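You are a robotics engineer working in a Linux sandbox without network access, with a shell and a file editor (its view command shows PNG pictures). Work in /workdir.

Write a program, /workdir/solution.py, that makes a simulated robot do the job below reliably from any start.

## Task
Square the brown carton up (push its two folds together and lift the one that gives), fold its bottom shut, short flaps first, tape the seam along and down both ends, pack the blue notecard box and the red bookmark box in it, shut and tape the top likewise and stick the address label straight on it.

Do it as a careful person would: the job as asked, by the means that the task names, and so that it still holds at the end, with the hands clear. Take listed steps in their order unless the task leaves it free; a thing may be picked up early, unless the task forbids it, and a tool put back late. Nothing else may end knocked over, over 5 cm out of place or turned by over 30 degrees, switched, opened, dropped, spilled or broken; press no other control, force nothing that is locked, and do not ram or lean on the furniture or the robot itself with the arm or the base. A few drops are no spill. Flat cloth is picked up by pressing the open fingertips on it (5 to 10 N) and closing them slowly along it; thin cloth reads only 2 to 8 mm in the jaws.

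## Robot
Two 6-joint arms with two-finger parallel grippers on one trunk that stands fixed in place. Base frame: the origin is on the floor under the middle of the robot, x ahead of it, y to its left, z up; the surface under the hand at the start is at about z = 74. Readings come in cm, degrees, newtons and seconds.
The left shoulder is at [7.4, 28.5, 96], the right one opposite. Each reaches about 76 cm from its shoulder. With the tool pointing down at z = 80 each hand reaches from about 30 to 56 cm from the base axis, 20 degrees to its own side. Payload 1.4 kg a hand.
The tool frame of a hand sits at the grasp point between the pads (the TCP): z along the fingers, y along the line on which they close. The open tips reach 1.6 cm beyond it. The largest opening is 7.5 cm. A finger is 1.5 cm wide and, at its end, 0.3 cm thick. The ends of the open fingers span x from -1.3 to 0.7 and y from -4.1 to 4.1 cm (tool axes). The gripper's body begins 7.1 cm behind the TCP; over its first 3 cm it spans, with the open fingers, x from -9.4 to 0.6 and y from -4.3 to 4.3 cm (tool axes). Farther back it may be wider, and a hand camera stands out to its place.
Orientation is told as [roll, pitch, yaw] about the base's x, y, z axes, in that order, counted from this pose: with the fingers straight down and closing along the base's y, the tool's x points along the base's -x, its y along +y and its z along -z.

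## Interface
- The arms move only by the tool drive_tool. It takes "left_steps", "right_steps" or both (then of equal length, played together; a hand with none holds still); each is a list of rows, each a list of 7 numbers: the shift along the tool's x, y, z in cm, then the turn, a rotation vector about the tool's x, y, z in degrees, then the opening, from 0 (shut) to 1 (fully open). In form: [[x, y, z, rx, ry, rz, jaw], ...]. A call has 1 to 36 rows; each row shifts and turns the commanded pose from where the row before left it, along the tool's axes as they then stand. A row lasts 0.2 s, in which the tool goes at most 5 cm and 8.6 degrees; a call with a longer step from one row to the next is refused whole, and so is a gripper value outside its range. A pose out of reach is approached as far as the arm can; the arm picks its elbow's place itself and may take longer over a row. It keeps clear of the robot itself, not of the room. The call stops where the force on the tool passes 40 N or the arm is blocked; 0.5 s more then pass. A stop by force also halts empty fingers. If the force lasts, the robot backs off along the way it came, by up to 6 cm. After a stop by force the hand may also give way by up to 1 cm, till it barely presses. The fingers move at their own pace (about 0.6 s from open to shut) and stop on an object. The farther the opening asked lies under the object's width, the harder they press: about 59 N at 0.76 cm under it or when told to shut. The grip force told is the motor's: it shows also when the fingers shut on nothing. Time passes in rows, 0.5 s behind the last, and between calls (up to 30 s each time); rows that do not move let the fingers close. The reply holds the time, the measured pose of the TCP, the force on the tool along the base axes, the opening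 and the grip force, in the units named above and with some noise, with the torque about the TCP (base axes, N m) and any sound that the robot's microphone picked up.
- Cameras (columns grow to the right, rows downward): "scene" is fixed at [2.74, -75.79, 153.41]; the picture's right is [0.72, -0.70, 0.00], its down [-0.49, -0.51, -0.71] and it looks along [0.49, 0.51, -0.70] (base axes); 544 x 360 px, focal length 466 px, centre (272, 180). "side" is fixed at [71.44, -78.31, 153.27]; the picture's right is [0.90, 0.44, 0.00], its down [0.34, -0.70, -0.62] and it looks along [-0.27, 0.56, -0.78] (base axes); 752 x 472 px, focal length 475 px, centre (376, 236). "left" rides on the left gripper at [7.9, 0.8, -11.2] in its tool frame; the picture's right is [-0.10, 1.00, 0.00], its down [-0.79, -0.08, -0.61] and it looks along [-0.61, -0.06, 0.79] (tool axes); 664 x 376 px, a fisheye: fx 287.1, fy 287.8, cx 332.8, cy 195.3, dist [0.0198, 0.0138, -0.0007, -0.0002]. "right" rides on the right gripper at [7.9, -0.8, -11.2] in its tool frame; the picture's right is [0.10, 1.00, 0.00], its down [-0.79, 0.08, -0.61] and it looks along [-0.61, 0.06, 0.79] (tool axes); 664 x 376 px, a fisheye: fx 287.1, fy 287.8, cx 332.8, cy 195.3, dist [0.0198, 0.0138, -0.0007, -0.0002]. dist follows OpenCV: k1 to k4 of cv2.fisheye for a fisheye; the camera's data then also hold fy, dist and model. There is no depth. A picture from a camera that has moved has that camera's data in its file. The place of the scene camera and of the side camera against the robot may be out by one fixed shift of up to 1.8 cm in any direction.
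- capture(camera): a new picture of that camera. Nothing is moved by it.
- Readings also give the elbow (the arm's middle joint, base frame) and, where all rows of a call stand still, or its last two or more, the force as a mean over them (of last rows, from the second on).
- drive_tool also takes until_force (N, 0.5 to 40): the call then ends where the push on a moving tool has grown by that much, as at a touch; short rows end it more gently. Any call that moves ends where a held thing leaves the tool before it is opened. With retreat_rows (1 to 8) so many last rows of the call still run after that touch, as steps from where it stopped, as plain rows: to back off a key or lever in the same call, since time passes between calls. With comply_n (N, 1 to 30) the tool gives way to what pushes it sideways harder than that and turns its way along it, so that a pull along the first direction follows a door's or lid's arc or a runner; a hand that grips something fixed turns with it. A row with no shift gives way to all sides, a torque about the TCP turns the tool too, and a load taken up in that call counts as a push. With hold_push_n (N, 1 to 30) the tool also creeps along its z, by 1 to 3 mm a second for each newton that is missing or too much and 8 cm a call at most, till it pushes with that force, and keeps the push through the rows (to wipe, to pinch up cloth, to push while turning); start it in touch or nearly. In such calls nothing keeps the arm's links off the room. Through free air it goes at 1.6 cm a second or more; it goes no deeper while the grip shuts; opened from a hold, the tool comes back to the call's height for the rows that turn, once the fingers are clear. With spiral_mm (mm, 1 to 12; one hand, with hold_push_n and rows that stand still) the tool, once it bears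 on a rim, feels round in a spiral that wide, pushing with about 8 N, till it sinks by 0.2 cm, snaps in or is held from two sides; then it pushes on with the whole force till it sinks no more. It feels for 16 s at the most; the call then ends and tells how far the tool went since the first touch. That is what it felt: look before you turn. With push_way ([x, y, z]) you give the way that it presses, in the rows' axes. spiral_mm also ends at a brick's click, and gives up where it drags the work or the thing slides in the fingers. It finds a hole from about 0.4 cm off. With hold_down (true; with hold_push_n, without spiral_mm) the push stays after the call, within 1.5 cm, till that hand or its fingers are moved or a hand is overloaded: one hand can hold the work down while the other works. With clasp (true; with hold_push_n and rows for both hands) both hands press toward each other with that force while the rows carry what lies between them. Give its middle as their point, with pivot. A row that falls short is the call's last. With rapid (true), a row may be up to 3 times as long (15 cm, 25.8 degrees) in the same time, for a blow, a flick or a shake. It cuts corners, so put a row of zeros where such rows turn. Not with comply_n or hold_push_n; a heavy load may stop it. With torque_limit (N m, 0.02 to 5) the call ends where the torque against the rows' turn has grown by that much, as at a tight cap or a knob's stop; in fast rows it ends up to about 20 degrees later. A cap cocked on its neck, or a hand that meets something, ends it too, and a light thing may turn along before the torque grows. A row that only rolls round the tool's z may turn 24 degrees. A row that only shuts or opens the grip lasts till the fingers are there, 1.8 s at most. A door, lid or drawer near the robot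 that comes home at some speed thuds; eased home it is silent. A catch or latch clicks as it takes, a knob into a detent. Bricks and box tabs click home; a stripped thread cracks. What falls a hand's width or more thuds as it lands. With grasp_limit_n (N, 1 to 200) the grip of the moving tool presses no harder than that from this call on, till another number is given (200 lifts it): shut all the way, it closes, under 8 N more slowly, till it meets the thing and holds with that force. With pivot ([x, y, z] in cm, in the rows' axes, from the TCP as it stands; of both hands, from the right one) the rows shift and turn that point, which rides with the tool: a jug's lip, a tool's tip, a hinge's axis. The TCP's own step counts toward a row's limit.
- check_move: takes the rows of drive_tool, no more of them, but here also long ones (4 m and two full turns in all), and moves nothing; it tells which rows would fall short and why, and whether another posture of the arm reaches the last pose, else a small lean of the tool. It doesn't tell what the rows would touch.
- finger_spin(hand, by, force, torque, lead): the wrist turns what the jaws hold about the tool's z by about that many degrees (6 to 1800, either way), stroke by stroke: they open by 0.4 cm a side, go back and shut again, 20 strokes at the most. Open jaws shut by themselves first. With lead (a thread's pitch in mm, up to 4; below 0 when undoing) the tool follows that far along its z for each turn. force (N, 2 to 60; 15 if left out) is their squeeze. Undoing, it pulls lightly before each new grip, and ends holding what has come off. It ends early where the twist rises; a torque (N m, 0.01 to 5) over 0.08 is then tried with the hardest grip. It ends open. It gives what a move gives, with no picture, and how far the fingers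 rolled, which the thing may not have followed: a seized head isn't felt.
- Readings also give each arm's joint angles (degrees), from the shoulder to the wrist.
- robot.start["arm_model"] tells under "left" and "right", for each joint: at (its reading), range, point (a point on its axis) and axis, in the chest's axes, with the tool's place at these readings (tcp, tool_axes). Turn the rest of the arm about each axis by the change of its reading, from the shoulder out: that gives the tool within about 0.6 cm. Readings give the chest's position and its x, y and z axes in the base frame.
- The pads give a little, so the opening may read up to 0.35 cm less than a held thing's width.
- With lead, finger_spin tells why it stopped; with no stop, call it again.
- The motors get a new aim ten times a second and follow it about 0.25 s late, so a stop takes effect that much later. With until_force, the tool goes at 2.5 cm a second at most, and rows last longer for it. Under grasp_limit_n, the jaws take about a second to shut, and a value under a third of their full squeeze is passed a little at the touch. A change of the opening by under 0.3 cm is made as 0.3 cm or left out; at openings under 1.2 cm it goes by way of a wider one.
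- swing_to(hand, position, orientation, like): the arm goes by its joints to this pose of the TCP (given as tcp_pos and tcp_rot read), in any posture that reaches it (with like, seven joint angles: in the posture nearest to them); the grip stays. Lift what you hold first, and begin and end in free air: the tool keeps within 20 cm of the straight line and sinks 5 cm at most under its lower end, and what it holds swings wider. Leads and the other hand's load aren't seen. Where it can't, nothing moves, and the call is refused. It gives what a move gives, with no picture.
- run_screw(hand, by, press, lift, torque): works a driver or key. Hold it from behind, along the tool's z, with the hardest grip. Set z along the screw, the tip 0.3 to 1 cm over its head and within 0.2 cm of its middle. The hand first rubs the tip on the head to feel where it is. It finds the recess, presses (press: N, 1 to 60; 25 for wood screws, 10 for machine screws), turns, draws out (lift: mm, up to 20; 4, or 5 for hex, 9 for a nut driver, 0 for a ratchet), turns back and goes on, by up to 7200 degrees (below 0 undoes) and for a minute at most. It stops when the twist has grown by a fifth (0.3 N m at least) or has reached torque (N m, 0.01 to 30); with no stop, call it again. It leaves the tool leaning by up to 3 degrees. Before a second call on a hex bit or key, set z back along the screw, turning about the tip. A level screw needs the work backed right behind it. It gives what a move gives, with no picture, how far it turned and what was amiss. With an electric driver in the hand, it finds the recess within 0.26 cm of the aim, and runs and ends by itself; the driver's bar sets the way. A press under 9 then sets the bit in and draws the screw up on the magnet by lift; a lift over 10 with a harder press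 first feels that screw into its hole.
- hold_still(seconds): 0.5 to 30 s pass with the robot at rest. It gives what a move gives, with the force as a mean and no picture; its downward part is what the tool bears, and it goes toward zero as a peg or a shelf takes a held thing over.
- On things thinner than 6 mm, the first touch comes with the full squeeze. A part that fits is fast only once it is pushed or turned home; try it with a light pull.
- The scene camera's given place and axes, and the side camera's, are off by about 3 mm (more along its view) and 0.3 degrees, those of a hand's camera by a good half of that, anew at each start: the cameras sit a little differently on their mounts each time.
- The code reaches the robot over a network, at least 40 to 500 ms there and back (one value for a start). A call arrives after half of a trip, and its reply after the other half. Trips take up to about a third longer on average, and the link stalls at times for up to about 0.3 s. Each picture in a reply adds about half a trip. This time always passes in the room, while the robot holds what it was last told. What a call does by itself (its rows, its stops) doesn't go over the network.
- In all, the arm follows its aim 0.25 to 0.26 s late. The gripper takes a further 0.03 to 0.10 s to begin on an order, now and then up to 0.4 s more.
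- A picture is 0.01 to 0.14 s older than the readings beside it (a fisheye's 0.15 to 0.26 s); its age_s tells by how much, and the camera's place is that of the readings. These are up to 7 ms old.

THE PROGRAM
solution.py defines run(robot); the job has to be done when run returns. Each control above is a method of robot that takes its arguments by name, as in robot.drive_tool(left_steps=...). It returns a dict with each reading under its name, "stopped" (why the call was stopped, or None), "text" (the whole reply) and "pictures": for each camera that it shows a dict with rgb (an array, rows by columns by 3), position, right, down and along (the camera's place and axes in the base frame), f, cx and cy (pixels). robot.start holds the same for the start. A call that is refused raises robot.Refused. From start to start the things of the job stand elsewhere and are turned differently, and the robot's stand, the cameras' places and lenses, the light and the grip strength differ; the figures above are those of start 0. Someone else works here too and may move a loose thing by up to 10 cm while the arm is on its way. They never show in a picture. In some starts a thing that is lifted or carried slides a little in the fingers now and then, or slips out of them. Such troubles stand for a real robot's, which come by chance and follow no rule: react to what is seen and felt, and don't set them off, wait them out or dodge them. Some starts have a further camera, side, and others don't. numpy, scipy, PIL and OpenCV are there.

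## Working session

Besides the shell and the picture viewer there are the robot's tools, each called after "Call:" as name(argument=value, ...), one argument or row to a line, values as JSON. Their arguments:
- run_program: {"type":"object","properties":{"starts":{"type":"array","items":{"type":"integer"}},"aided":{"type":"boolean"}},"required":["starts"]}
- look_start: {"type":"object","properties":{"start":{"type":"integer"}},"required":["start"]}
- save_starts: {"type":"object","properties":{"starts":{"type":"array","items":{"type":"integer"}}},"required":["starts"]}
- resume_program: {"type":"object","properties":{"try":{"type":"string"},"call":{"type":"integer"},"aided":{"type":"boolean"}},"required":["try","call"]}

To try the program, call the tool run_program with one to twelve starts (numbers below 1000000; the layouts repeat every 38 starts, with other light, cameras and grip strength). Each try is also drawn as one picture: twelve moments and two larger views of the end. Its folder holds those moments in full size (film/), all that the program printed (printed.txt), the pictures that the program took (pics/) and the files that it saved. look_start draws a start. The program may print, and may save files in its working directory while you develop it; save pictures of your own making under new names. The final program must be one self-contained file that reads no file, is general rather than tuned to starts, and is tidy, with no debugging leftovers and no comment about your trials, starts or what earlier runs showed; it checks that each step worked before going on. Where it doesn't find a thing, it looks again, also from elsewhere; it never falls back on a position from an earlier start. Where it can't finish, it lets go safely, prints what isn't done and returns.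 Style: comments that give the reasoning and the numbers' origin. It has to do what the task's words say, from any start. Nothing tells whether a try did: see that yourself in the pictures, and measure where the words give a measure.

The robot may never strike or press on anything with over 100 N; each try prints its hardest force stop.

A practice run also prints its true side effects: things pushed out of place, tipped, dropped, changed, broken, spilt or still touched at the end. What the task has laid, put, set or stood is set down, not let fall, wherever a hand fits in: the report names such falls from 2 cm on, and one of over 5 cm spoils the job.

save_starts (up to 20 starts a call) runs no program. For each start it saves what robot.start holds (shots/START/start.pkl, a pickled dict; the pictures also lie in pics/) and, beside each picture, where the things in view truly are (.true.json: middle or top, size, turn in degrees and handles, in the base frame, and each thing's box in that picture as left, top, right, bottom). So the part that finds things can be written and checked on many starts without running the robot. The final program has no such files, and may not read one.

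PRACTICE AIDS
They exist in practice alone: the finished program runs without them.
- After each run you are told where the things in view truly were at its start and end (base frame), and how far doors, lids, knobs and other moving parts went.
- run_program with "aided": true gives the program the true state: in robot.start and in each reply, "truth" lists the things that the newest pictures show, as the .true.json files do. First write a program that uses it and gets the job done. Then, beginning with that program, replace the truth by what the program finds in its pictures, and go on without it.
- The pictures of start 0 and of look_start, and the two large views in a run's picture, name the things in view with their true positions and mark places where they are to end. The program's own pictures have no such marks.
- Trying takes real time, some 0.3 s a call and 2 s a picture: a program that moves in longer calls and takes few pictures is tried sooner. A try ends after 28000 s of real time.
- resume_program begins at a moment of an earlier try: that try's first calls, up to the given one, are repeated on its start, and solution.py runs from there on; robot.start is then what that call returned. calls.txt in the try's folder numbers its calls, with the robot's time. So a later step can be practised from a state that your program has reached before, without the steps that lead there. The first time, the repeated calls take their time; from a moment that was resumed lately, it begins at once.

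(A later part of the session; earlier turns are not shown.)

```bash
cd /workdir; ls; ls src dev x runs | head -120; cat src/00_head.py src/10_arm.py
```

```text
dev
lg
pics
pv
runs
shots
solution.py
src
start0
v
vw
x
dev:
__pycache__
build.py
core.py
cs.py
data.py
gs.py
harness.py
lib.py
mock.py

runs:
002_start1
004_start33
005_start33
006_start33
007_start33
008_start33
009_start33
010_start33
011_start33
012_start33
013_start33
014_start29
015_start29
016_start21
017_start21
018_start21
019_start21
020_start21
021_start21
022_start17
023_start17
024_start17
025_start21
026_start21
027_start21
028_start17
029_start17
030_start21
031_start21
032_start21
033_start21
034_start21
035_start21
036_start21
037_start21
038_start21
039_start21
040_start21
041_start21
042_start21
043_start21
044_start21
045_start21
046_start21
047_start21
048_start21
049_start21
050_start21
051_start21
052_start21
053_start17
053_start21
053_start33
054_start10
054_start14
054_start18
054_start20
054_start37
054_start5

src:
00_head.py
10_arm.py
20_eyes.py
30_shapes.py

x:
e.py
"""Square a flat carton up, close and tape its bottom, pack it, close and tape its top, label it.

Lengths are in cm, angles in degrees, forces in N, all in the robot's base frame.
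"""
from dataclasses import dataclass, field, replace
from itertools import combinations

import cv2
import numpy as np
from scipy.optimize import least_squares
from scipy.spatial.transform import Rotation

X, Y, Z = np.eye(3)
HANDS = ("left", "right")
TABLE = 74.0


class GiveUp(Exception):
    """A step could not be done; the message says which."""


class Slipped(GiveUp):
    """What a hand carried has left its fingers."""


# ---------------------------------------------------------------- geometry

def vec(*values):
    return np.array(values if len(values) > 1 else values[0], float)


def unit(v):
    return vec(v) / np.linalg.norm(v)


def sin(degrees):
    return np.sin(np.radians(degrees))


def cos(degrees):
    return np.cos(np.radians(degrees))


def wrap(degrees, period=360):
    return (degrees + period / 2) % period - period / 2


def heading(v):
    return np.degrees(np.arctan2(v[1], v[0]))


def level(degrees):
    """The level direction with that heading."""
    return vec(cos(degrees), sin(degrees), 0)


def turned(turn):
    """The matrix of a rotation vector given in degrees."""
    return Rotation.from_rotvec(vec(turn), degrees=True).as_matrix()


def turn_of(matrix):
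    return Rotation.from_matrix(matrix).as_rotvec(degrees=True)


def axes(z, x):
    """Tool axes with z along the fingers and x as near to the given x as can be."""
    z = unit(z)
    x = unit(x - z * (z @ x))
    return np.c_[x, np.cross(z, x), z]


DOWN = np.diag([-1.0, 1.0, -1.0])


def pointing(towards, tilt, roll=0):
    """Fingers tilted from straight down towards a heading; at roll 0 the camera is behind them."""
    return turned(Z * towards) @ turned(-Y * tilt) @ DOWN @ turned(Z * roll)


@dataclass
class Box:
    centre: np.ndarray
    axes: np.ndarray
    half: np.ndarray

    def distance(self, points):
        out = np.abs((points - self.centre) @ self.axes) - self.half
        return np.linalg.norm(np.maximum(out, 0), axis=-1) + np.minimum(out.max(axis=-1), 0)

    def corners(self):
        signs = vec([(x, y, z) for x in (-1, 1) for y in (-1, 1) for z in (-1, 1)])
        return self.centre + (signs * self.half) @ self.axes.T


def on_table(place, yaw, size):
    return Box(vec(place[0], place[1], TABLE + size[2] / 2), turned(Z * yaw), vec(size) / 2)


# ---------------------------------------------------------------- the arms

# Lengths and limits as robot.start["arm_model"] gives them. The joints are counted alike for
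# both arms: heading, shoulder, elbow, wrist pitch, wrist yaw (0 = straight), roll.
UPPER_ARM, FOREARM, ELBOW_SET, WRIST_LINK = 26.4, 25.23, 13.76, 7.42
TCP_FROM_WRIST = vec(4.46, 0, 16.6)
LOWEST = vec(-140, -88, 15, -88, -88, -118)
HIGHEST = vec(140, 118, 175, 88, 88, 118)
# N cm per degree: how far the joints trail their command under a load.
STIFFNESS = vec(140, 140, 140, 18, 18, 18)
# Beyond that, gears and links give by this share more, which the readings do not show.
UNREAD_GIVE = 0.046
TIP = vec(0, 0, 1.6)
OPENING = 7.5
# The beam that carries the arms.
CHEST = Box(vec(0, 0, 84), np.eye(3), vec(16, 45, 5))


@dataclass
class Mount:
    """Where an arm's shoulder stands, how it leans, and by how much each joint's reading is off."""
    place: np.ndarray
    turn: np.ndarray = field(default_factory=lambda: np.eye(3))
    offsets: np.ndarray = field(default_factory=lambda: np.zeros(6))


# What the robot believes of itself; its readings and commands are in these terms.
BELIEVED = {"left": Mount(vec(6, 30, 96)), "right": Mount(vec(6, -30, 96))}


def joints_for(mount, place, turn):
    wrist = (place - turn @ TCP_FROM_WRIST - mount.place) @ mount.turn
    turn = mount.turn.T @ turn
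    out = level(heading(wrist))
    fingers = turn[:, 2]
    pitch = np.arctan2(fingers @ out, -fingers[2])
    reach = wrist @ out - 2 - WRIST_LINK * np.sin(pitch)
    height = wrist[2] + WRIST_LINK * np.cos(pitch)
    span = (reach ** 2 + height ** 2 - UPPER_ARM ** 2 - FOREARM ** 2) / (2 * UPPER_ARM * FOREARM)
    bend = np.arccos(np.clip(span, -1, 1))
    lean = np.arctan2(reach, height) - np.arctan2(FOREARM * np.sin(bend),
                                                  UPPER_ARM + FOREARM * np.cos(bend))
    back = -out * np.cos(pitch) - Z * np.sin(pitch)
    yaw = np.arcsin(np.clip(fingers[1] * out[0] - fingers[0] * out[1], -1, 1))
    roll = np.arctan2(turn[:, 0] @ np.cross(fingers, back), turn[:, 0] @ back)
    q = np.degrees([0, lean, bend, np.pi - pitch - lean - bend, yaw, roll])
    return q + vec(heading(wrist), 0, ELBOW_SET, -ELBOW_SET, 0, 0) - mount.offsets


def slack(q):
    """Degrees left to the nearest joint limit; below 0 the pose is out of reach."""
    return np.minimum(q - LOWEST, HIGHEST - q).min(axis=-1)


class Posture:
    """Where the links are, for one set of joint angles or a whole array of them."""

    def __init__(self, mount, q):
        a = np.moveaxis(q + mount.offsets, -1, 0)[..., None]
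        ahead, left, up = mount.turn.T
        out = ahead * cos(a[0]) + left * sin(a[0])
        side = np.cross(up, out)

        def in_plane(from_up):
            return out * sin(from_up) + up * cos(from_up)

        self.root = mount.place
        self.shoulder = mount.place + 2 * out
        self.elbow = self.shoulder + UPPER_ARM * in_plane(a[1])
        self.forearm_root = self.elbow + 6 * in_plane(a[1] + a[2] - 90)
        self.knuckle = self.elbow + FOREARM * in_plane(a[1] + a[2] - ELBOW_SET)
        link = in_plane(a[1] + a[2] + a[3])
        self.front = in_plane(a[1] + a[2] + a[3] - 90)
        self.wrist = self.knuckle + WRIST_LINK * link
        z = link * cos(a[4]) + side * sin(a[4])
        x = -self.front * cos(a[5]) - np.cross(z, self.front) * sin(a[5])
        self.turn = np.stack([x, np.cross(z, x), z], axis=-1)
        self.place = self.wrist + self.turn @ TCP_FROM_WRIST
        self.joint_axes = (up, side, side, side, self.front, z)

    def torques(self, force, point):
        pivots = (self.root, self.shoulder, self.elbow, self.knuckle, self.wrist, self.wrist)
        return vec([axis @ np.cross(point - pivot, force) for axis, pivot in zip(self.joint_axes, pivots)])

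    def sag(self):
        """How far the arm's own weight turns each joint without its reading showing it."""
        weights = ((13, (self.shoulder + self.elbow) / 2, 2), (12, (self.elbow + self.knuckle) / 2, 3),
                   (4, self.wrist, 4), (10, self.wrist + self.turn @ vec(1, 0, 5), 6))
        torque = sum(self.torques(-weight * Z, point) * (np.arange(6) < joints)
                     for weight, point, joints in weights)
        return UNREAD_GIVE * torque / STIFFNESS

    def balls(self, in_hand):
        """Centres and radii of balls that fill the arm; in_hand lists those of the tool."""
        links = [(self.shoulder + (self.elbow - self.shoulder) * k, 4.5) for k in (0.3, 0.55, 0.8, 1)]
        links += [(self.forearm_root + (self.knuckle - self.forearm_root) * k, 3.8)
                  for k in np.linspace(0, 1, 6)]
        links += [(self.wrist + 6 * self.front, 4.3), (self.knuckle + 4 * self.front, 3)]
        held = self.place[..., None, :] + in_hand[:, :3] @ np.swapaxes(self.turn, -1, -2)
        centres = np.concatenate([np.stack([c for c, _ in links], axis=-2), held], axis=-2)
        return centres, np.r_[[r for _, r in links], in_hand[:, 3]]


def hand_balls(jaw):
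    """The gripper as balls (x, y, z, radius in the tool frame): wedge fingers, body, camera."""
    gap = jaw * OPENING / 2
    balls = [(-4.46, 0, z, 3.2) for z in (-11, -14, -17)]
    balls += [(2, 0, -12.5, 1), (4.5, 0, -12.5, 1), (8.3, 0, -12.6, 2.1)]
    for s in (-1, 1):
        balls += [(x, s * 2.8, -8.6, 1.9) for x in (-7.9, -4.4, -0.9)]
        balls += [(-0.2, s * (gap + 0.15), 0.9, 0.7), (-0.6, s * (gap + 0.3), -0.8, 1.1)]
        balls += [(x, s * (0.8 * gap + 0.5), -3, 1.3) for x in (-0.6, -2.6)]
        balls += [(x, s * (0.6 * gap + 0.9), -5.6, 1.5) for x in (-0.8, -4.4)]
    return vec(balls)


@dataclass
class Aim:
    """A pose for the TCP, the force that the tool is to exert there, and the jaws' opening."""
    place: np.ndarray
    turn: np.ndarray
    jaw: float = None
    force: np.ndarray = field(default_factory=lambda: np.zeros(3))
    contact: np.ndarray = field(default_factory=TIP.copy)

    def shifted(self, by):
        return replace(self, place=self.place + by)

    def backed(self, by):
        return Aim(self.place - by * self.turn[:, 2], self.turn, self.jaw)

    def towards(self, other, k):
        return Aim(self.place + k * (other.place - self.place),
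                   self.turn @ turned(k * turn_of(self.turn.T @ other.turn)),
                   other.jaw, self.force + k * (other.force - self.force), other.contact)

    @property
    def tip(self):
        return self.place + self.turn @ TIP


def tips_at(point, turn, jaw=None, force=(0, 0, 0)):
    return Aim(point - turn @ TIP, turn, jaw, vec(force))


@dataclass
class Load:
    """What a hand carries, in its tool frame."""
    weight: float = 0.0
    centre: np.ndarray = field(default_factory=lambda: np.zeros(3))
    balls: np.ndarray = field(default_factory=lambda: np.zeros((0, 4)))


class Arms:
    """Moves the arms to absolute poses, allowing for their softness and keeping clear of things."""

    def __init__(self, robot):
        self.robot = robot
        self.reply = robot.start
        self.mount = dict(BELIEVED)
        self.load = {hand: Load() for hand in HANDS}
        self.command = {hand: self.reading(hand) for hand in HANDS}
        self.aim = {hand: self.measured(hand) for hand in HANDS}
        self.random = np.random.default_rng(0)

    def reading(self, hand):
        turn = Rotation.from_euler("xyz", self.reply[hand + "_tcp_rot"], degrees=True).as_matrix()
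        return Aim(vec(self.reply[hand + "_tcp_pos"]), turn @ DOWN, min(1.0, self.width(hand) / OPENING))

    def bent_joints(self, hand, reading):
        """The joint angles behind a reading, with what they give unseen under weight and load."""
        q, commanded = (joints_for(BELIEVED[hand], a.place, a.turn) for a in (reading, self.command[hand]))
        return q + Posture(BELIEVED[hand], q).sag() + UNREAD_GIVE * (q - commanded)

    def measured(self, hand):
        """Where the tool truly is."""
        reading = self.reading(hand)
        posture = Posture(self.mount[hand], self.bent_joints(hand, reading))
        return Aim(posture.place, posture.turn, reading.jaw)

    def width(self, hand):
        return max(0.0, self.reply[hand + "_grip_width"])

    def joints(self, hand, aim=None):
        aim = aim or self.aim[hand]
        return joints_for(self.mount[hand], aim.place, aim.turn)

    def command_for(self, hand, aim):
        """The joints are springs: to exert a force, command them that far beyond the pose."""
        q = self.joints(hand, aim)
        if slack(q) < -1:
            raise GiveUp(f"the {hand} hand cannot reach {aim.place.round()}")
        posture, load = Posture(self.mount[hand], q), self.load[hand]
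        torque = posture.torques(aim.force, aim.place + aim.turn @ aim.contact)
        torque += posture.torques(load.weight * Z, aim.place + aim.turn @ load.centre)
        q = q - posture.sag() + (1 + UNREAD_GIVE) * torque / STIFFNESS
        posture = Posture(BELIEVED[hand], np.clip(q, LOWEST + 1.5, HIGHEST - 1.5))
        return Aim(posture.place, posture.turn, aim.jaw)

    def move(self, step=2.0, turn=6.0, options=None, **ways):
        """Run through lists of aims, one list a hand, together; False if the robot stopped early."""
        ways = {hand: way if isinstance(way, list) else [way] for hand, way in ways.items()}
        rows = {hand: [] for hand in ways}
        last = {hand: (self.aim[hand], self.command[hand]) for hand in ways}
        for aims in zip(*ways.values()):
            new, count = {}, 1
            for hand, aim in zip(ways, aims):
                aim = replace(aim, jaw=last[hand][0].jaw) if aim.jaw is None else aim
                new[hand] = (aim, self.command_for(hand, aim))
                before, after = last[hand][1], new[hand][1]
                count = max(count, np.linalg.norm(after.place - before.place) / step,
                            np.linalg.norm(turn_of(before.turn.T @ after.turn)) / turn)
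            count = int(np.ceil(count - 1e-6))
            for hand in ways:
                rows[hand] += [tuple(a.towards(b, k / count) for a, b in zip(last[hand], new[hand]))
                               for k in range(1, count + 1)]
            last = new
        for first in range(0, len(rows[hand]), 36):
            if not self.send({hand: r[first:first + 36] for hand, r in rows.items()}, options or {}):
                return False
        return True

    def send(self, rows, options):
        steps = {}
        for hand, pairs in rows.items():
            steps[hand + "_steps"] = []
            for aim, command in pairs:
                before = self.command[hand]
                row = [*((command.place - before.place) @ before.turn),
                       *turn_of(before.turn.T @ command.turn), command.jaw]
                steps[hand + "_steps"].append([float(v) for v in row])
                self.aim[hand], self.command[hand] = aim, command
        self.reply = self.robot.drive_tool(**steps, **options)
        stopped = self.reply["stopped"] or any("out of reach" in key for key in self.reply)
        if stopped:
            # After a stop the robot counts its rows from where the tools stand.
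            for hand in HANDS if self.reply["stopped"] else rows:
                self.command[hand] = replace(self.reading(hand), jaw=self.aim[hand].jaw)
            for hand in rows:
                self.aim[hand] = replace(self.measured(hand), jaw=self.aim[hand].jaw)
            if "left the tool" in (self.reply["stopped"] or "") and any(self.load[h].weight for h in rows):
                raise Slipped(self.reply["stopped"])
        return not stopped

    def grip(self, hand, jaw, **options):
        """Open or shut the jaws and return what they then hold."""
        self.move(options=options, **{hand: replace(self.aim[hand], jaw=jaw)})
        return self.width(hand)

    def balls(self, hand, q, jaw=None):
        in_hand = hand_balls(self.aim[hand].jaw if jaw is None else jaw)
        return Posture(self.mount[hand], q).balls(np.r_[in_hand, self.load[hand].balls])

    def clearance(self, hand, q, boxes, jaw=None, other_arm=True):
        """The least gap between that arm, at joint angles q, and the boxes, the chest and its twin."""
        centres, radii = self.balls(hand, q, jaw)
        gaps = [(box.distance(centres) - radii).min(axis=-1) for box in boxes]
        gaps.append((CHEST.distance(centres[..., 2:, :]) - radii[2:]).min(axis=-1))
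        if other_arm:
            other = HANDS[hand == "left"]
            twin, twin_radii = self.balls(other, self.joints(other))
            apart = np.linalg.norm(centres[..., None, :] - twin, axis=-1)
            gaps.append((apart - radii[:, None] - twin_radii).min(axis=(-1, -2)) - 1)
        return np.min(gaps, axis=0)

    def route(self, hand, goal, boxes, jaw, margin):
        """Joint-space corners of a short way to the goal that keeps the margin, or None."""
        start = self.joints(hand)
        lever = vec(1, 1, 0.8, 0.5, 0.45, 0.3)
        ends = [(q, self.clearance(hand, q, boxes, jaw) - 0.3) for q in (start, goal)]

        def length(a, b):
            return np.linalg.norm((a - b) * lever, axis=-1)

        def free(a, b):
            q = np.linspace(a, b, int(length(a, b) / 2.5) + 2)
            # Close to its ends the way may be as tight as they are.
            need = np.min([gap + 0.12 * length(q, end) for end, gap in ends], axis=0)
            return (self.clearance(hand, q, boxes, jaw) >= np.minimum(need, margin)).all()

        if free(start, goal):
            return [start, goal]
        for spread in (15, 30, 45):
            mix = self.random.uniform(-0.1, 1.1, (400, 1))
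            via = start + mix * (goal - start) + self.random.normal(0, spread, (400, 6))
            via = via[slack(via) > 6]
            via = via[self.clearance(hand, via, boxes, jaw) > margin]
            via = via[np.argsort(length(via, start) + length(via, goal))][:70]
            near, far = [], []
            for q in via:
                from_start, to_goal = free(start, q), free(q, goal)
                if from_start and to_goal:
                    return [start, q, goal]
                near += [q] * bool(from_start)
                far += [q] * bool(to_goal)
            pairs = sorted(((a, b) for a in near for b in far),
                           key=lambda p: length(start, p[0]) + length(*p) + length(p[1], goal))
            for a, b in pairs[:80]:
                if free(a, b):
                    return [start, a, b, goal]
        return None

    def travel(self, hand, aim, boxes):
        """Go through free air to the aim."""
        goal = self.joints(hand, aim)
        if slack(goal) < 0:
            raise GiveUp(f"the {hand} hand cannot reach {aim.place.round()}")
        jaw = self.aim[hand].jaw if aim.jaw is None else aim.jaw
        widest = max(jaw, self.aim[hand].jaw)
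        for _ in range(3):
            # The tool cuts corners and trails its command by up to 2 cm in a quick move.
            corners = self.route(hand, goal, boxes, widest, 3) or self.route(hand, goal, boxes, widest, 1)
            if corners is None:
                break
            way = []
            for a, b in zip(corners, corners[1:]):
                posture = Posture(self.mount[hand], np.linspace(a, b, int(np.abs(a - b).max() / 4) + 2)[1:])
                way += [Aim(p, t, jaw) for p, t in zip(posture.place, posture.turn)]
            if self.move(step=4.5, turn=8.4, **{hand: way}):
                return
        raise GiveUp(f"the {hand} hand finds no free way to {aim.place.round()}")
```

```bash
cd /workdir; cat src/20_eyes.py src/30_shapes.py
```

```text
# ---------------------------------------------------------------- the cameras

class View:
    """A picture with its camera's place, axes (right, down, along) and lens."""

    def __init__(self, camera, picture):
        self.camera = camera
        self.rgb = picture["rgb"]
        self.place = vec(picture["position"])
        self.turn = Rotation.from_matrix(np.c_[picture["right"], picture["down"], picture["along"]]).as_matrix()
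        self.focal = vec(picture["f"], picture.get("fy", picture["f"]))
        self.middle = vec(picture["cx"], picture["cy"])
        self.bend = [*picture["dist"][::-1], 1] if picture.get("model") == "fisheye" else None
        # Pixels that show the robot itself or what it holds.
        self.hidden = np.zeros(self.rgb.shape[:2], np.uint8)
        self.joints = None
        self.table_tint, self.table_light = np.zeros(3), 4.6

    def pixels(self, points):
        p = (points - self.place) @ self.turn
        if self.bend is None:
            return self.middle + self.focal * p[..., :2] / np.maximum(p[..., 2:], 1e-3)
        across = np.linalg.norm(p[..., :2], axis=-1, keepdims=True) + 1e-9
        angle = np.arctan2(across, p[..., 2:])
        return self.middle + self.focal * p[..., :2] / across * angle * np.polyval(self.bend, angle ** 2)

    def sample(self, points):
        """The colours seen at a grid of points, and where the view of them is free."""
        at = self.pixels(points).astype(np.float32)
        colours = cv2.remap(self.rgb.astype(np.float32), at, None, cv2.INTER_LINEAR)
        free = cv2.remap(1 - self.hidden.astype(np.float32), at, None, cv2.INTER_LINEAR) > 0.99
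        rays = points - self.place
        # A fisheye's picture ends in a black rim some 62 degrees off its axis.
        return colours, free & (rays @ self.turn[:, 2] > cos(60) * np.linalg.norm(rays, axis=-1))

    def hide(self, centres, radii):
        around = np.arange(0, 360, 24)[:, None]
        for centre, radius in zip(centres, radii):
            ray = centre - self.place
            far = np.linalg.norm(ray)
            if far > radius + 0.3 and ray @ self.turn[:, 2] > 0:
                a, b, _ = axes(ray, self.turn[:, 0] + 1e-3).T
                rim = centre + (a * cos(around) + b * sin(around)) * radius / np.sqrt(1 - (radius / far) ** 2)
                cv2.fillPoly(self.hidden, [np.clip(self.pixels(rim), -3000, 3000).astype(np.int32)], 1)


class Eyes:
    """Takes pictures and puts their cameras where they truly are."""

    def __init__(self, robot, arms):
        self.robot, self.arms = robot, arms
        pictures = robot.start["pictures"]
        self.fixed = [camera for camera in ("scene", "side") if camera in pictures]
        # Each camera's place and axes, as told and as found: in its tool's frame, or else the room's.
        self.told = {}
        for camera in (*HANDS, *self.fixed):
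            view = View(camera, pictures.get(camera) or robot.capture(camera=camera)["pictures"][camera])
            tool = arms.reading(camera) if camera in HANDS else Aim(np.zeros(3), np.eye(3))
            self.told[camera] = ((view.place - tool.place) @ tool.turn, tool.turn.T @ view.turn)
        self.seat = dict(self.told)

    def take(self, camera):
        view = View(camera, self.robot.capture(camera=camera)["pictures"][camera])
        if camera in HANDS:
            place, turn = self.told[camera]
            turn = view.turn @ turn.T
            view.joints = self.arms.bent_joints(camera, Aim(view.place - turn @ place, turn))
        self.locate(view)
        for hand in HANDS:
            own = hand == camera
            joints = view.joints if own else self.arms.joints(hand, self.arms.measured(hand))
            centres, radii = self.arms.balls(hand, joints, self.arms.reading(hand).jaw)
            view.hide(centres, radii + (0.35 if own else 1.2))
        table_in(view)
        return view

    def locate(self, view):
        view.place, view.turn = self.seat[view.camera]
        if view.camera in HANDS:
            tool = Posture(self.arms.mount[view.camera], view.joints)
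            view.place, view.turn = tool.place + tool.turn @ view.place, tool.turn @ view.turn


def tint_and_light(colours):
    """Log colour split into a part that shade does not change and the brightness."""
    logs = np.log(colours + 6)
    light = logs.mean(axis=-1)
    return logs - light[..., None], light


# ---------------------------------------------------------------- calibration

# The readings of the arms are off by some degrees a joint, which puts the fingers centimetres
# from where they are believed to be. The table's mottled top serves as a target: the same spot,
# seen from many postures, has to come out at the same place.
PER_CM = 3
PLAN = np.stack(np.broadcast_arrays(*np.ix_(np.arange(14, 96, 1 / PER_CM), np.arange(-78, 54, 1 / PER_CM)),
                                    TABLE), axis=-1)
# Postures of the right arm (the left one mirrors them) in which each joint takes widely different
# angles while the camera looks at the table and the hand stays 15 cm above it.
SURVEY = vec((-25, 6, 84, 75, -18, -6), (-26, -26, 147, -3, 31, -86), (-24, -12, 130, 48, 70, -1),
             (-19, 18, 116, 65, 53, 100), (3, 24, 68, 73, -11, 67), (34, 42, 43, 69, 5, -102),
             (55, 22, 111, 61, -45, -96), (63, 21, 115, 27, -74, -61))
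MIRROR = {"left": vec(-1, 1, 1, 1, -1, -1), "right": np.ones(6)}


def table_in(view):
    """On the plan's grid: the brightness seen and where that is bare table. Notes the table's colour."""
    colours, free = view.sample(PLAN)
    rays = PLAN - view.place
    free &= -rays[..., 2] > 0.4 * np.linalg.norm(rays, axis=-1)
    tint, light = tint_and_light(colours)
    grey = free & (np.abs(tint).max(axis=-1) < 0.25) & (light > 3) & (light < 5.3)
    if grey.sum() < 300:
        return light, np.zeros_like(grey)
    view.table_tint, view.table_light = np.median(tint[grey], axis=0), np.median(light[grey])
    bare = free & (np.abs(tint - view.table_tint).max(axis=-1) < 0.1) & (np.abs(light - view.table_light) < 0.6)
    return light, cv2.erode(bare.astype(np.uint8), np.ones((5, 5), np.uint8)) > 0


def mottling(view):
    light, bare = table_in(view)
    bare = bare.astype(np.float32)
    fine, coarse = (cv2.GaussianBlur(light * bare, (0, 0), cm * PER_CM)
                    / (cv2.GaussianBlur(bare, (0, 0), cm * PER_CM) + 1e-4) for cm in (0.25, 1.2))
    return np.clip(fine - coarse, -0.07, 0.07) * bare, bare


def same_spots(first, second, reach):
    """Pairs of places on the plan at which two pictures show the same 8 cm patch of table."""
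    half, reach, pitch = 4 * PER_CM, int(reach * PER_CM), 5 * PER_CM
    size = 2 * half + 1
    shared = np.minimum(*(cv2.blur(bare, (size, size)) for _, bare in (first, second))) > 0.85
    first, second = np.pad(first[0], half), np.pad(second[0], half + reach)
    pairs = []
    for i, j in np.argwhere(shared[::pitch, ::pitch]) * pitch:
        likeness = cv2.matchTemplate(second[i:i + size + 2 * reach, j:j + size + 2 * reach],
                                     first[i:i + size, j:j + size], cv2.TM_CCOEFF_NORMED)
        a, b = np.unravel_index(likeness.argmax(), likeness.shape)
        if likeness[a, b] > 0.65 and 0 < a < 2 * reach and 0 < b < 2 * reach:
            low, top, high = np.c_[likeness[a - 1:a + 2, b], likeness[a, b - 1:b + 2]]
            peak = vec(a, b) - reach + (high - low) / (2 * (2 * top - low - high) + 1e-9)
            pairs.append((PLAN[i, j], PLAN[i, j] + np.r_[peak, 0] / PER_CM))
    return vec(pairs).reshape(-1, 2, 3)


def calibrate(eyes, views):
    """Find the arms' mounts and the cameras' seats. Returns the matches and their median error."""
    cameras = [*HANDS, *eyes.fixed]
    # Expected errors in cm and degrees. An arm: joint offsets, shoulder's place, its lean.
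    # A camera: place and turn. Each picture's joints may have some play of their own.
    spread = [[3] * 6 + [0.7] * 3 + [1] * 2] * 2 + [[0.15] * 3 + [0.2] * 3] * 2
    spread += [[1] * 3 + [0.3] * 3] * len(eyes.fixed) + [[0.08] * 6 * len(views)]
    cuts, spread = np.cumsum([len(s) for s in spread])[:-1], np.concatenate(spread)

    def placed(guess):
        parts = np.split(guess * spread, cuts)
        for hand, e in zip(HANDS, parts):
            eyes.arms.mount[hand] = Mount(BELIEVED[hand].place + e[6:9], turned([*e[9:], 0]), e[:6])
        places, turns = np.zeros((len(views), 3)), np.zeros((len(views), 3, 3))
        for camera, e in zip(cameras, parts[2:]):
            place, turn = eyes.seat[camera] = eyes.told[camera][0] + e[:3], turned(e[3:]) @ eyes.told[camera][1]
            own = [k for k, view in enumerate(views) if view.camera == camera]
            if camera in HANDS:
                tool = Posture(eyes.arms.mount[camera],
                               vec([views[k].joints for k in own]) + parts[-1].reshape(-1, 6)[own])
                place, turn = tool.place + tool.turn @ place, tool.turn @ turn
            places[own], turns[own] = place, turn
        return places, turns

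    def misses(guess):
        places, turns = placed(guess)
        directions = np.einsum("nkij,nkj->nki", turns[pairs], rays)
        stretch = (TABLE - places[pairs][..., 2]) / directions[..., 2]
        spots = places[pairs] + directions * stretch[..., None]
        # Divided by the stretch, or the fit would gain by shrinking the whole scene.
        return (spots[:, 0, :2] - spots[:, 1, :2]) / stretch.mean(axis=1)[:, None]

    def costs(guess):
        e = misses(guess) / tolerance
        return np.r_[(e / (1 + (e ** 2).sum(axis=1, keepdims=True) / 2) ** 0.4).ravel(), guess]

    guess = np.zeros(len(spread))
    for reach, tolerance in ((8, 1), (3, 0.25), (1.2, 0.07)):
        patterns = [mottling(view) for view in views]
        pairs, rays = [], []
        for i, j in combinations(range(len(views)), 2):
            spots = same_spots(patterns[i], patterns[j], reach)
            if len(spots) >= 3:
                pairs += [(i, j)] * len(spots)
                rays += [[(spot - views[k].place) @ views[k].turn for spot, k in zip(two, (i, j))]
                         for two in spots]
        if len(pairs) < 30:
            return len(pairs), np.inf
        pairs, rays = np.array(pairs), vec(rays)
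        guess = least_squares(costs, guess, max_nfev=20).x
        for view, place, turn in zip(views, *placed(guess)):
            view.place, view.turn = place, turn
    return len(pairs), np.median(np.abs(misses(guess)))

# ---------------------------------------------------------------- shapes in pictures

def above(value, edge, soft=0.04):
    return np.clip((value - edge) / (2 * soft) + 0.5, 0, 1)


def colour_classes(colours, view):
    """How well each pixel fits each material, from 0 to 1.

    The table is neutral grey, so its colour in the same picture takes out the lamp and the camera.
    The edges lie midway between the materials' log colour ratios.
    """
    tint, light = tint_and_light(colours)
    tint, light = tint - view.table_tint, light - view.table_light
    redder, yellower = tint[..., 0] - tint[..., 1], tint[..., 1] - tint[..., 2]
    red = above(redder, 0.25, 0.08) * above(0.55 * redder, yellower)
    card = above(yellower, 0.15) * above(0.62, yellower) * above(yellower, 0.9 * redder)
    roll = above(yellower, 0.45, 0.1)
    blue = above(-redder - yellower, 0.2, 0.06)
    white = above(light, 0.45, 0.1) * above(0.14, np.abs(yellower)) * above(0.3, np.abs(redder))
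    return {"card": card, "gun": np.maximum(red, roll), "white": white,
            "blue": np.maximum(blue, 0.75 * white), "red": np.maximum(red, 0.75 * white)}


class Sight:
    """What one picture says about a thing: a cut-out around it, each pixel for it or against it."""

    def __init__(self, view, centre, radius, material, others=()):
        ray = centre - view.place
        far = np.linalg.norm(ray)
        slope = min(1.4, radius / np.sqrt(max(far ** 2 - radius ** 2, 1)))
        self.place, self.turn = view.place, axes(ray, view.turn[:, 0] + 1e-3)
        self.focal = min(1.3 * view.focal[0], 130 / slope)
        self.half = int(self.focal * slope)
        steps = np.arange(-self.half, self.half + 1) / self.focal
        self.rays = np.stack(np.broadcast_arrays(steps, steps[:, None], 1), axis=-1) @ self.turn.T
        self.colours, free = view.sample(self.place + self.rays)
        for other in others:
            free &= self.cover(other.parts()) == 0
        self.votes = ((2 * colour_classes(self.colours, view)[material] - 1) * free).astype(np.float32)
        # A pixel's area at the thing, with the sharper picture counting for more.
        self.weight = far / self.focal

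    def cover(self, parts):
        mask = np.zeros(self.rays.shape[:2], np.uint8)
        p = (np.concatenate(parts) - self.place) @ self.turn
        pixels = (16 * (self.half + self.focal * p[:, :2] / np.maximum(p[:, 2:], 1))).astype(np.int32)
        first = 0
        for part in parts:
            cv2.fillConvexPoly(mask, cv2.convexHull(pixels[first:first + len(part)]), 1, cv2.LINE_8, 4)
            first += len(part)
        return mask

    def score(self, parts):
        return self.weight * float(np.vdot(self.votes, self.cover(parts)))


def agreement(sights, parts):
    """From -1 to 1, how far the pixels inside the outline show the thing, and the share seen at all."""
    masks = [sight.cover(parts) for sight in sights]
    seen = sum(s.weight * np.abs(s.votes[m > 0]).sum() for s, m in zip(sights, masks))
    whole = sum(s.weight * m.sum() for s, m in zip(sights, masks))
    return sum(sight.score(parts) for sight in sights) / (seen + 1), seen / (whole + 1)


def best_fit(sights, shape, spread):
    """The changes to a shape, expected to be about as large as spread, that suit the pictures best.

    An evolution strategy: try a cloud of changes, then move and reshape the cloud towards the best.
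    """
    random, size = np.random.default_rng(0), len(spread)
    middle, cloud = np.zeros(size), np.eye(size)
    for _ in range(14 + 2 * size):
        tries = random.multivariate_normal(middle, cloud, 16 + 4 * size)
        scores = []
        for one in tries:
            parts = shape(one * spread).parts()
            scores.append(sum(sight.score(parts) for sight in sights) - 0.5 * one @ one)
        best = tries[np.argsort(scores)[-4 - size:]] - middle
        middle, cloud = middle + best.mean(axis=0), 0.4 * cloud + 0.6 * best.T @ best / len(best)
    return shape(middle * spread)


def block(x, y, z):
    """The corners of a block between those limits."""
    return vec([(a, b, c) for a in x for b in y for c in z])


def drum(x, y, z, radius):
    return vec([(x + radius * cos(a), y + radius * sin(a), c) for a in range(0, 360, 20) for c in z])


@dataclass
class Thing:
    """A rigid thing: its outline as convex parts, and the box around it, in its own frame."""
    name: str
    material: str
    size: np.ndarray
    outline: list
    place: np.ndarray = field(default_factory=lambda: np.zeros(3))
    turn: np.ndarray = field(default_factory=lambda: np.eye(3))

    def parts(self):
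        return [self.place + part @ self.turn.T for part in self.outline]

    def box(self):
        return Box(self.place, self.turn, self.size / 2)

    def slid(self, change):
        return replace(self, place=self.place + (*change[:2], 0), turn=turned(Z * change[2]) @ self.turn)

    @property
    def yaw(self):
        return heading(self.turn[:, 0])


def brick(name, material, size, height=None):
    size = vec(size)
    return Thing(name, material, size, [block(*np.outer(size, (-0.5, 0.5)))],
                 Z * (TABLE + (height or size[2] / 2)))


def plan_votes(views, material, height):
    """On a 1 cm grid at that height: how far the pictures agree that the material is there."""
    grid = PLAN[::PER_CM, ::PER_CM] * (1, 1, 0) + Z * height
    total, count = np.zeros(grid.shape[:2]), np.zeros(grid.shape[:2])
    for view in views:
        colours, free = view.sample(grid)
        rays = grid - view.place
        weight = free * np.maximum(-rays[..., 2] / np.linalg.norm(rays, axis=-1) - 0.3, 0)
        total += weight * (2 * colour_classes(colours, view)[material] - 1)
        count += weight
    return grid, (total / (count + 0.05)).astype(np.float32)


def search_plan(views, thing, others=()):
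    """The place and turn, to about 1 cm and 5 degrees, at which the thing's plan fits best."""
    grid, votes = plan_votes(views, thing.material, thing.place[2])
    for other in others:
        for part in other.parts():
            corners = np.round(part[:, 1::-1] - grid[0, 0, 1::-1]).astype(np.int32)
            cv2.fillConvexPoly(votes, cv2.convexHull(corners), -0.5)
    half = int(max(np.linalg.norm(part[:, :2] - thing.place[:2], axis=1).max() for part in thing.parts())) + 3
    best = (-np.inf, None)
    for yaw in range(0, 360, 6):
        inside = np.zeros((2 * half + 1,) * 2, np.uint8)
        for part in thing.slid((0, 0, yaw)).parts():
            corners = np.round(part[:, 1::-1] - thing.place[1::-1] + half).astype(np.int32)
            cv2.fillConvexPoly(inside, cv2.convexHull(corners), 1)
        # The rim around it must not be of the same colour, or any larger patch would do.
        rim = cv2.dilate(inside, np.ones((5, 5), np.uint8)) - inside
        fit = cv2.filter2D(votes, -1, inside / inside.sum() - 0.5 * rim / rim.sum(),
                           borderType=cv2.BORDER_CONSTANT)
        at = np.unravel_index(fit.argmax(), fit.shape)
        if fit[at] > best[0]:
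            best = (fit[at], thing.slid((*(grid[at] - thing.place)[:2], yaw)))
    return best[1]


# ---------------------------------------------------------------- the things of the job

# Sizes are those of the things themselves. The carton: between the middles of its walls.
LENGTH, WIDTH, HEIGHT, CARD = 21.0, 14.4, 9.6, 0.35
# Per wall (two short, two long): its flaps' creases from mid-height, their length and width.
CREASE, FLAP, FLAP_WIDTH = vec(4.4, 4.4, 4.8, 4.8), vec(7.2, 7.2, 7.4, 7.4), vec(13.4, 13.4, 20.4, 20.4)


@dataclass
class Carton:
    """The axes run along the long walls, across them, and through the tube to its upper end.

    Walls and flaps are counted: short at +x, short at -x, long at +y, long at -y.
    A flap is at 0 degrees in line with its wall and at 90 when shut.
    """
    place: np.ndarray
    turn: np.ndarray
    corner: float = 90.0
    upper: np.ndarray = field(default_factory=lambda: np.zeros(4))
    lower: np.ndarray = field(default_factory=lambda: np.zeros(4))
    name = "carton"
    material = "card"

    def walls(self):
        """Each wall's middle, the direction along it and its inward normal."""
        d, n, _ = self.turn.T
        short, out = n * sin(self.corner) - d * cos(self.corner), d * sin(self.corner) + n * cos(self.corner)
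        middles = self.place + vec(d * LENGTH, -d * LENGTH, short * WIDTH, -short * WIDTH) / 2
        return middles, vec(short, short, d, d), vec(-out, out, -n, n)

    def parts(self):
        middles, along, inward = self.walls()
        u = self.turn[:, 2]
        plates = [(middles, along * vec(WIDTH, WIDTH, LENGTH, LENGTH)[:, None], CREASE[:, None] * 2 * u, inward)]
        for end, angles in ((u, self.upper[:, None]), (-u, self.lower[:, None])):
            reach = (end * cos(angles) + inward * sin(angles)) * FLAP[:, None]
            plates.append((middles + CREASE[:, None] * end + reach / 2, along * FLAP_WIDTH[:, None], reach,
                           inward * cos(angles) - end * sin(angles)))
        signs = block((-0.5, 0.5), (-0.5, 0.5), (-CARD / 2, CARD / 2))
        return [part for centres, *edges in plates for part in centres[:, None] + signs @ np.stack(edges, axis=1)]

    def slid(self, change):
        return replace(self, place=self.place + (*change[:2], 0), turn=turned(Z * change[2]) @ self.turn)

    @property
    def yaw(self):
        return heading(self.turn[:, 0])


def lying_carton(place, yaw, corner):
    """The tube on one of its long walls."""
    d = level(yaw)
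    return Carton(vec(*place[:2], TABLE + CARD / 2 + WIDTH / 2 * sin(corner)), np.c_[d, Z, np.cross(d, Z)], corner)


# Two layers of card with a little air between them.
FLAT = 3.5
GOODS = (brick("blue notecard box", "blue", (5.4, 9.6, 3.2)), brick("red bookmark box", "red", (4.6, 12, 2.6)))
LABEL = brick("label", "white", (6.4, 9.6, 0.02), height=7.5)
GUN = Thing("tape gun", "gun", vec(30.7, 12.5, 5.8),
            [drum(3.75, 0.85, (-2.35, 2.45), 5.4), block((-15.25, -3), (-2.8, -0.6), (-1.75, 1.75))], Z * (TABLE + 2.9))
```

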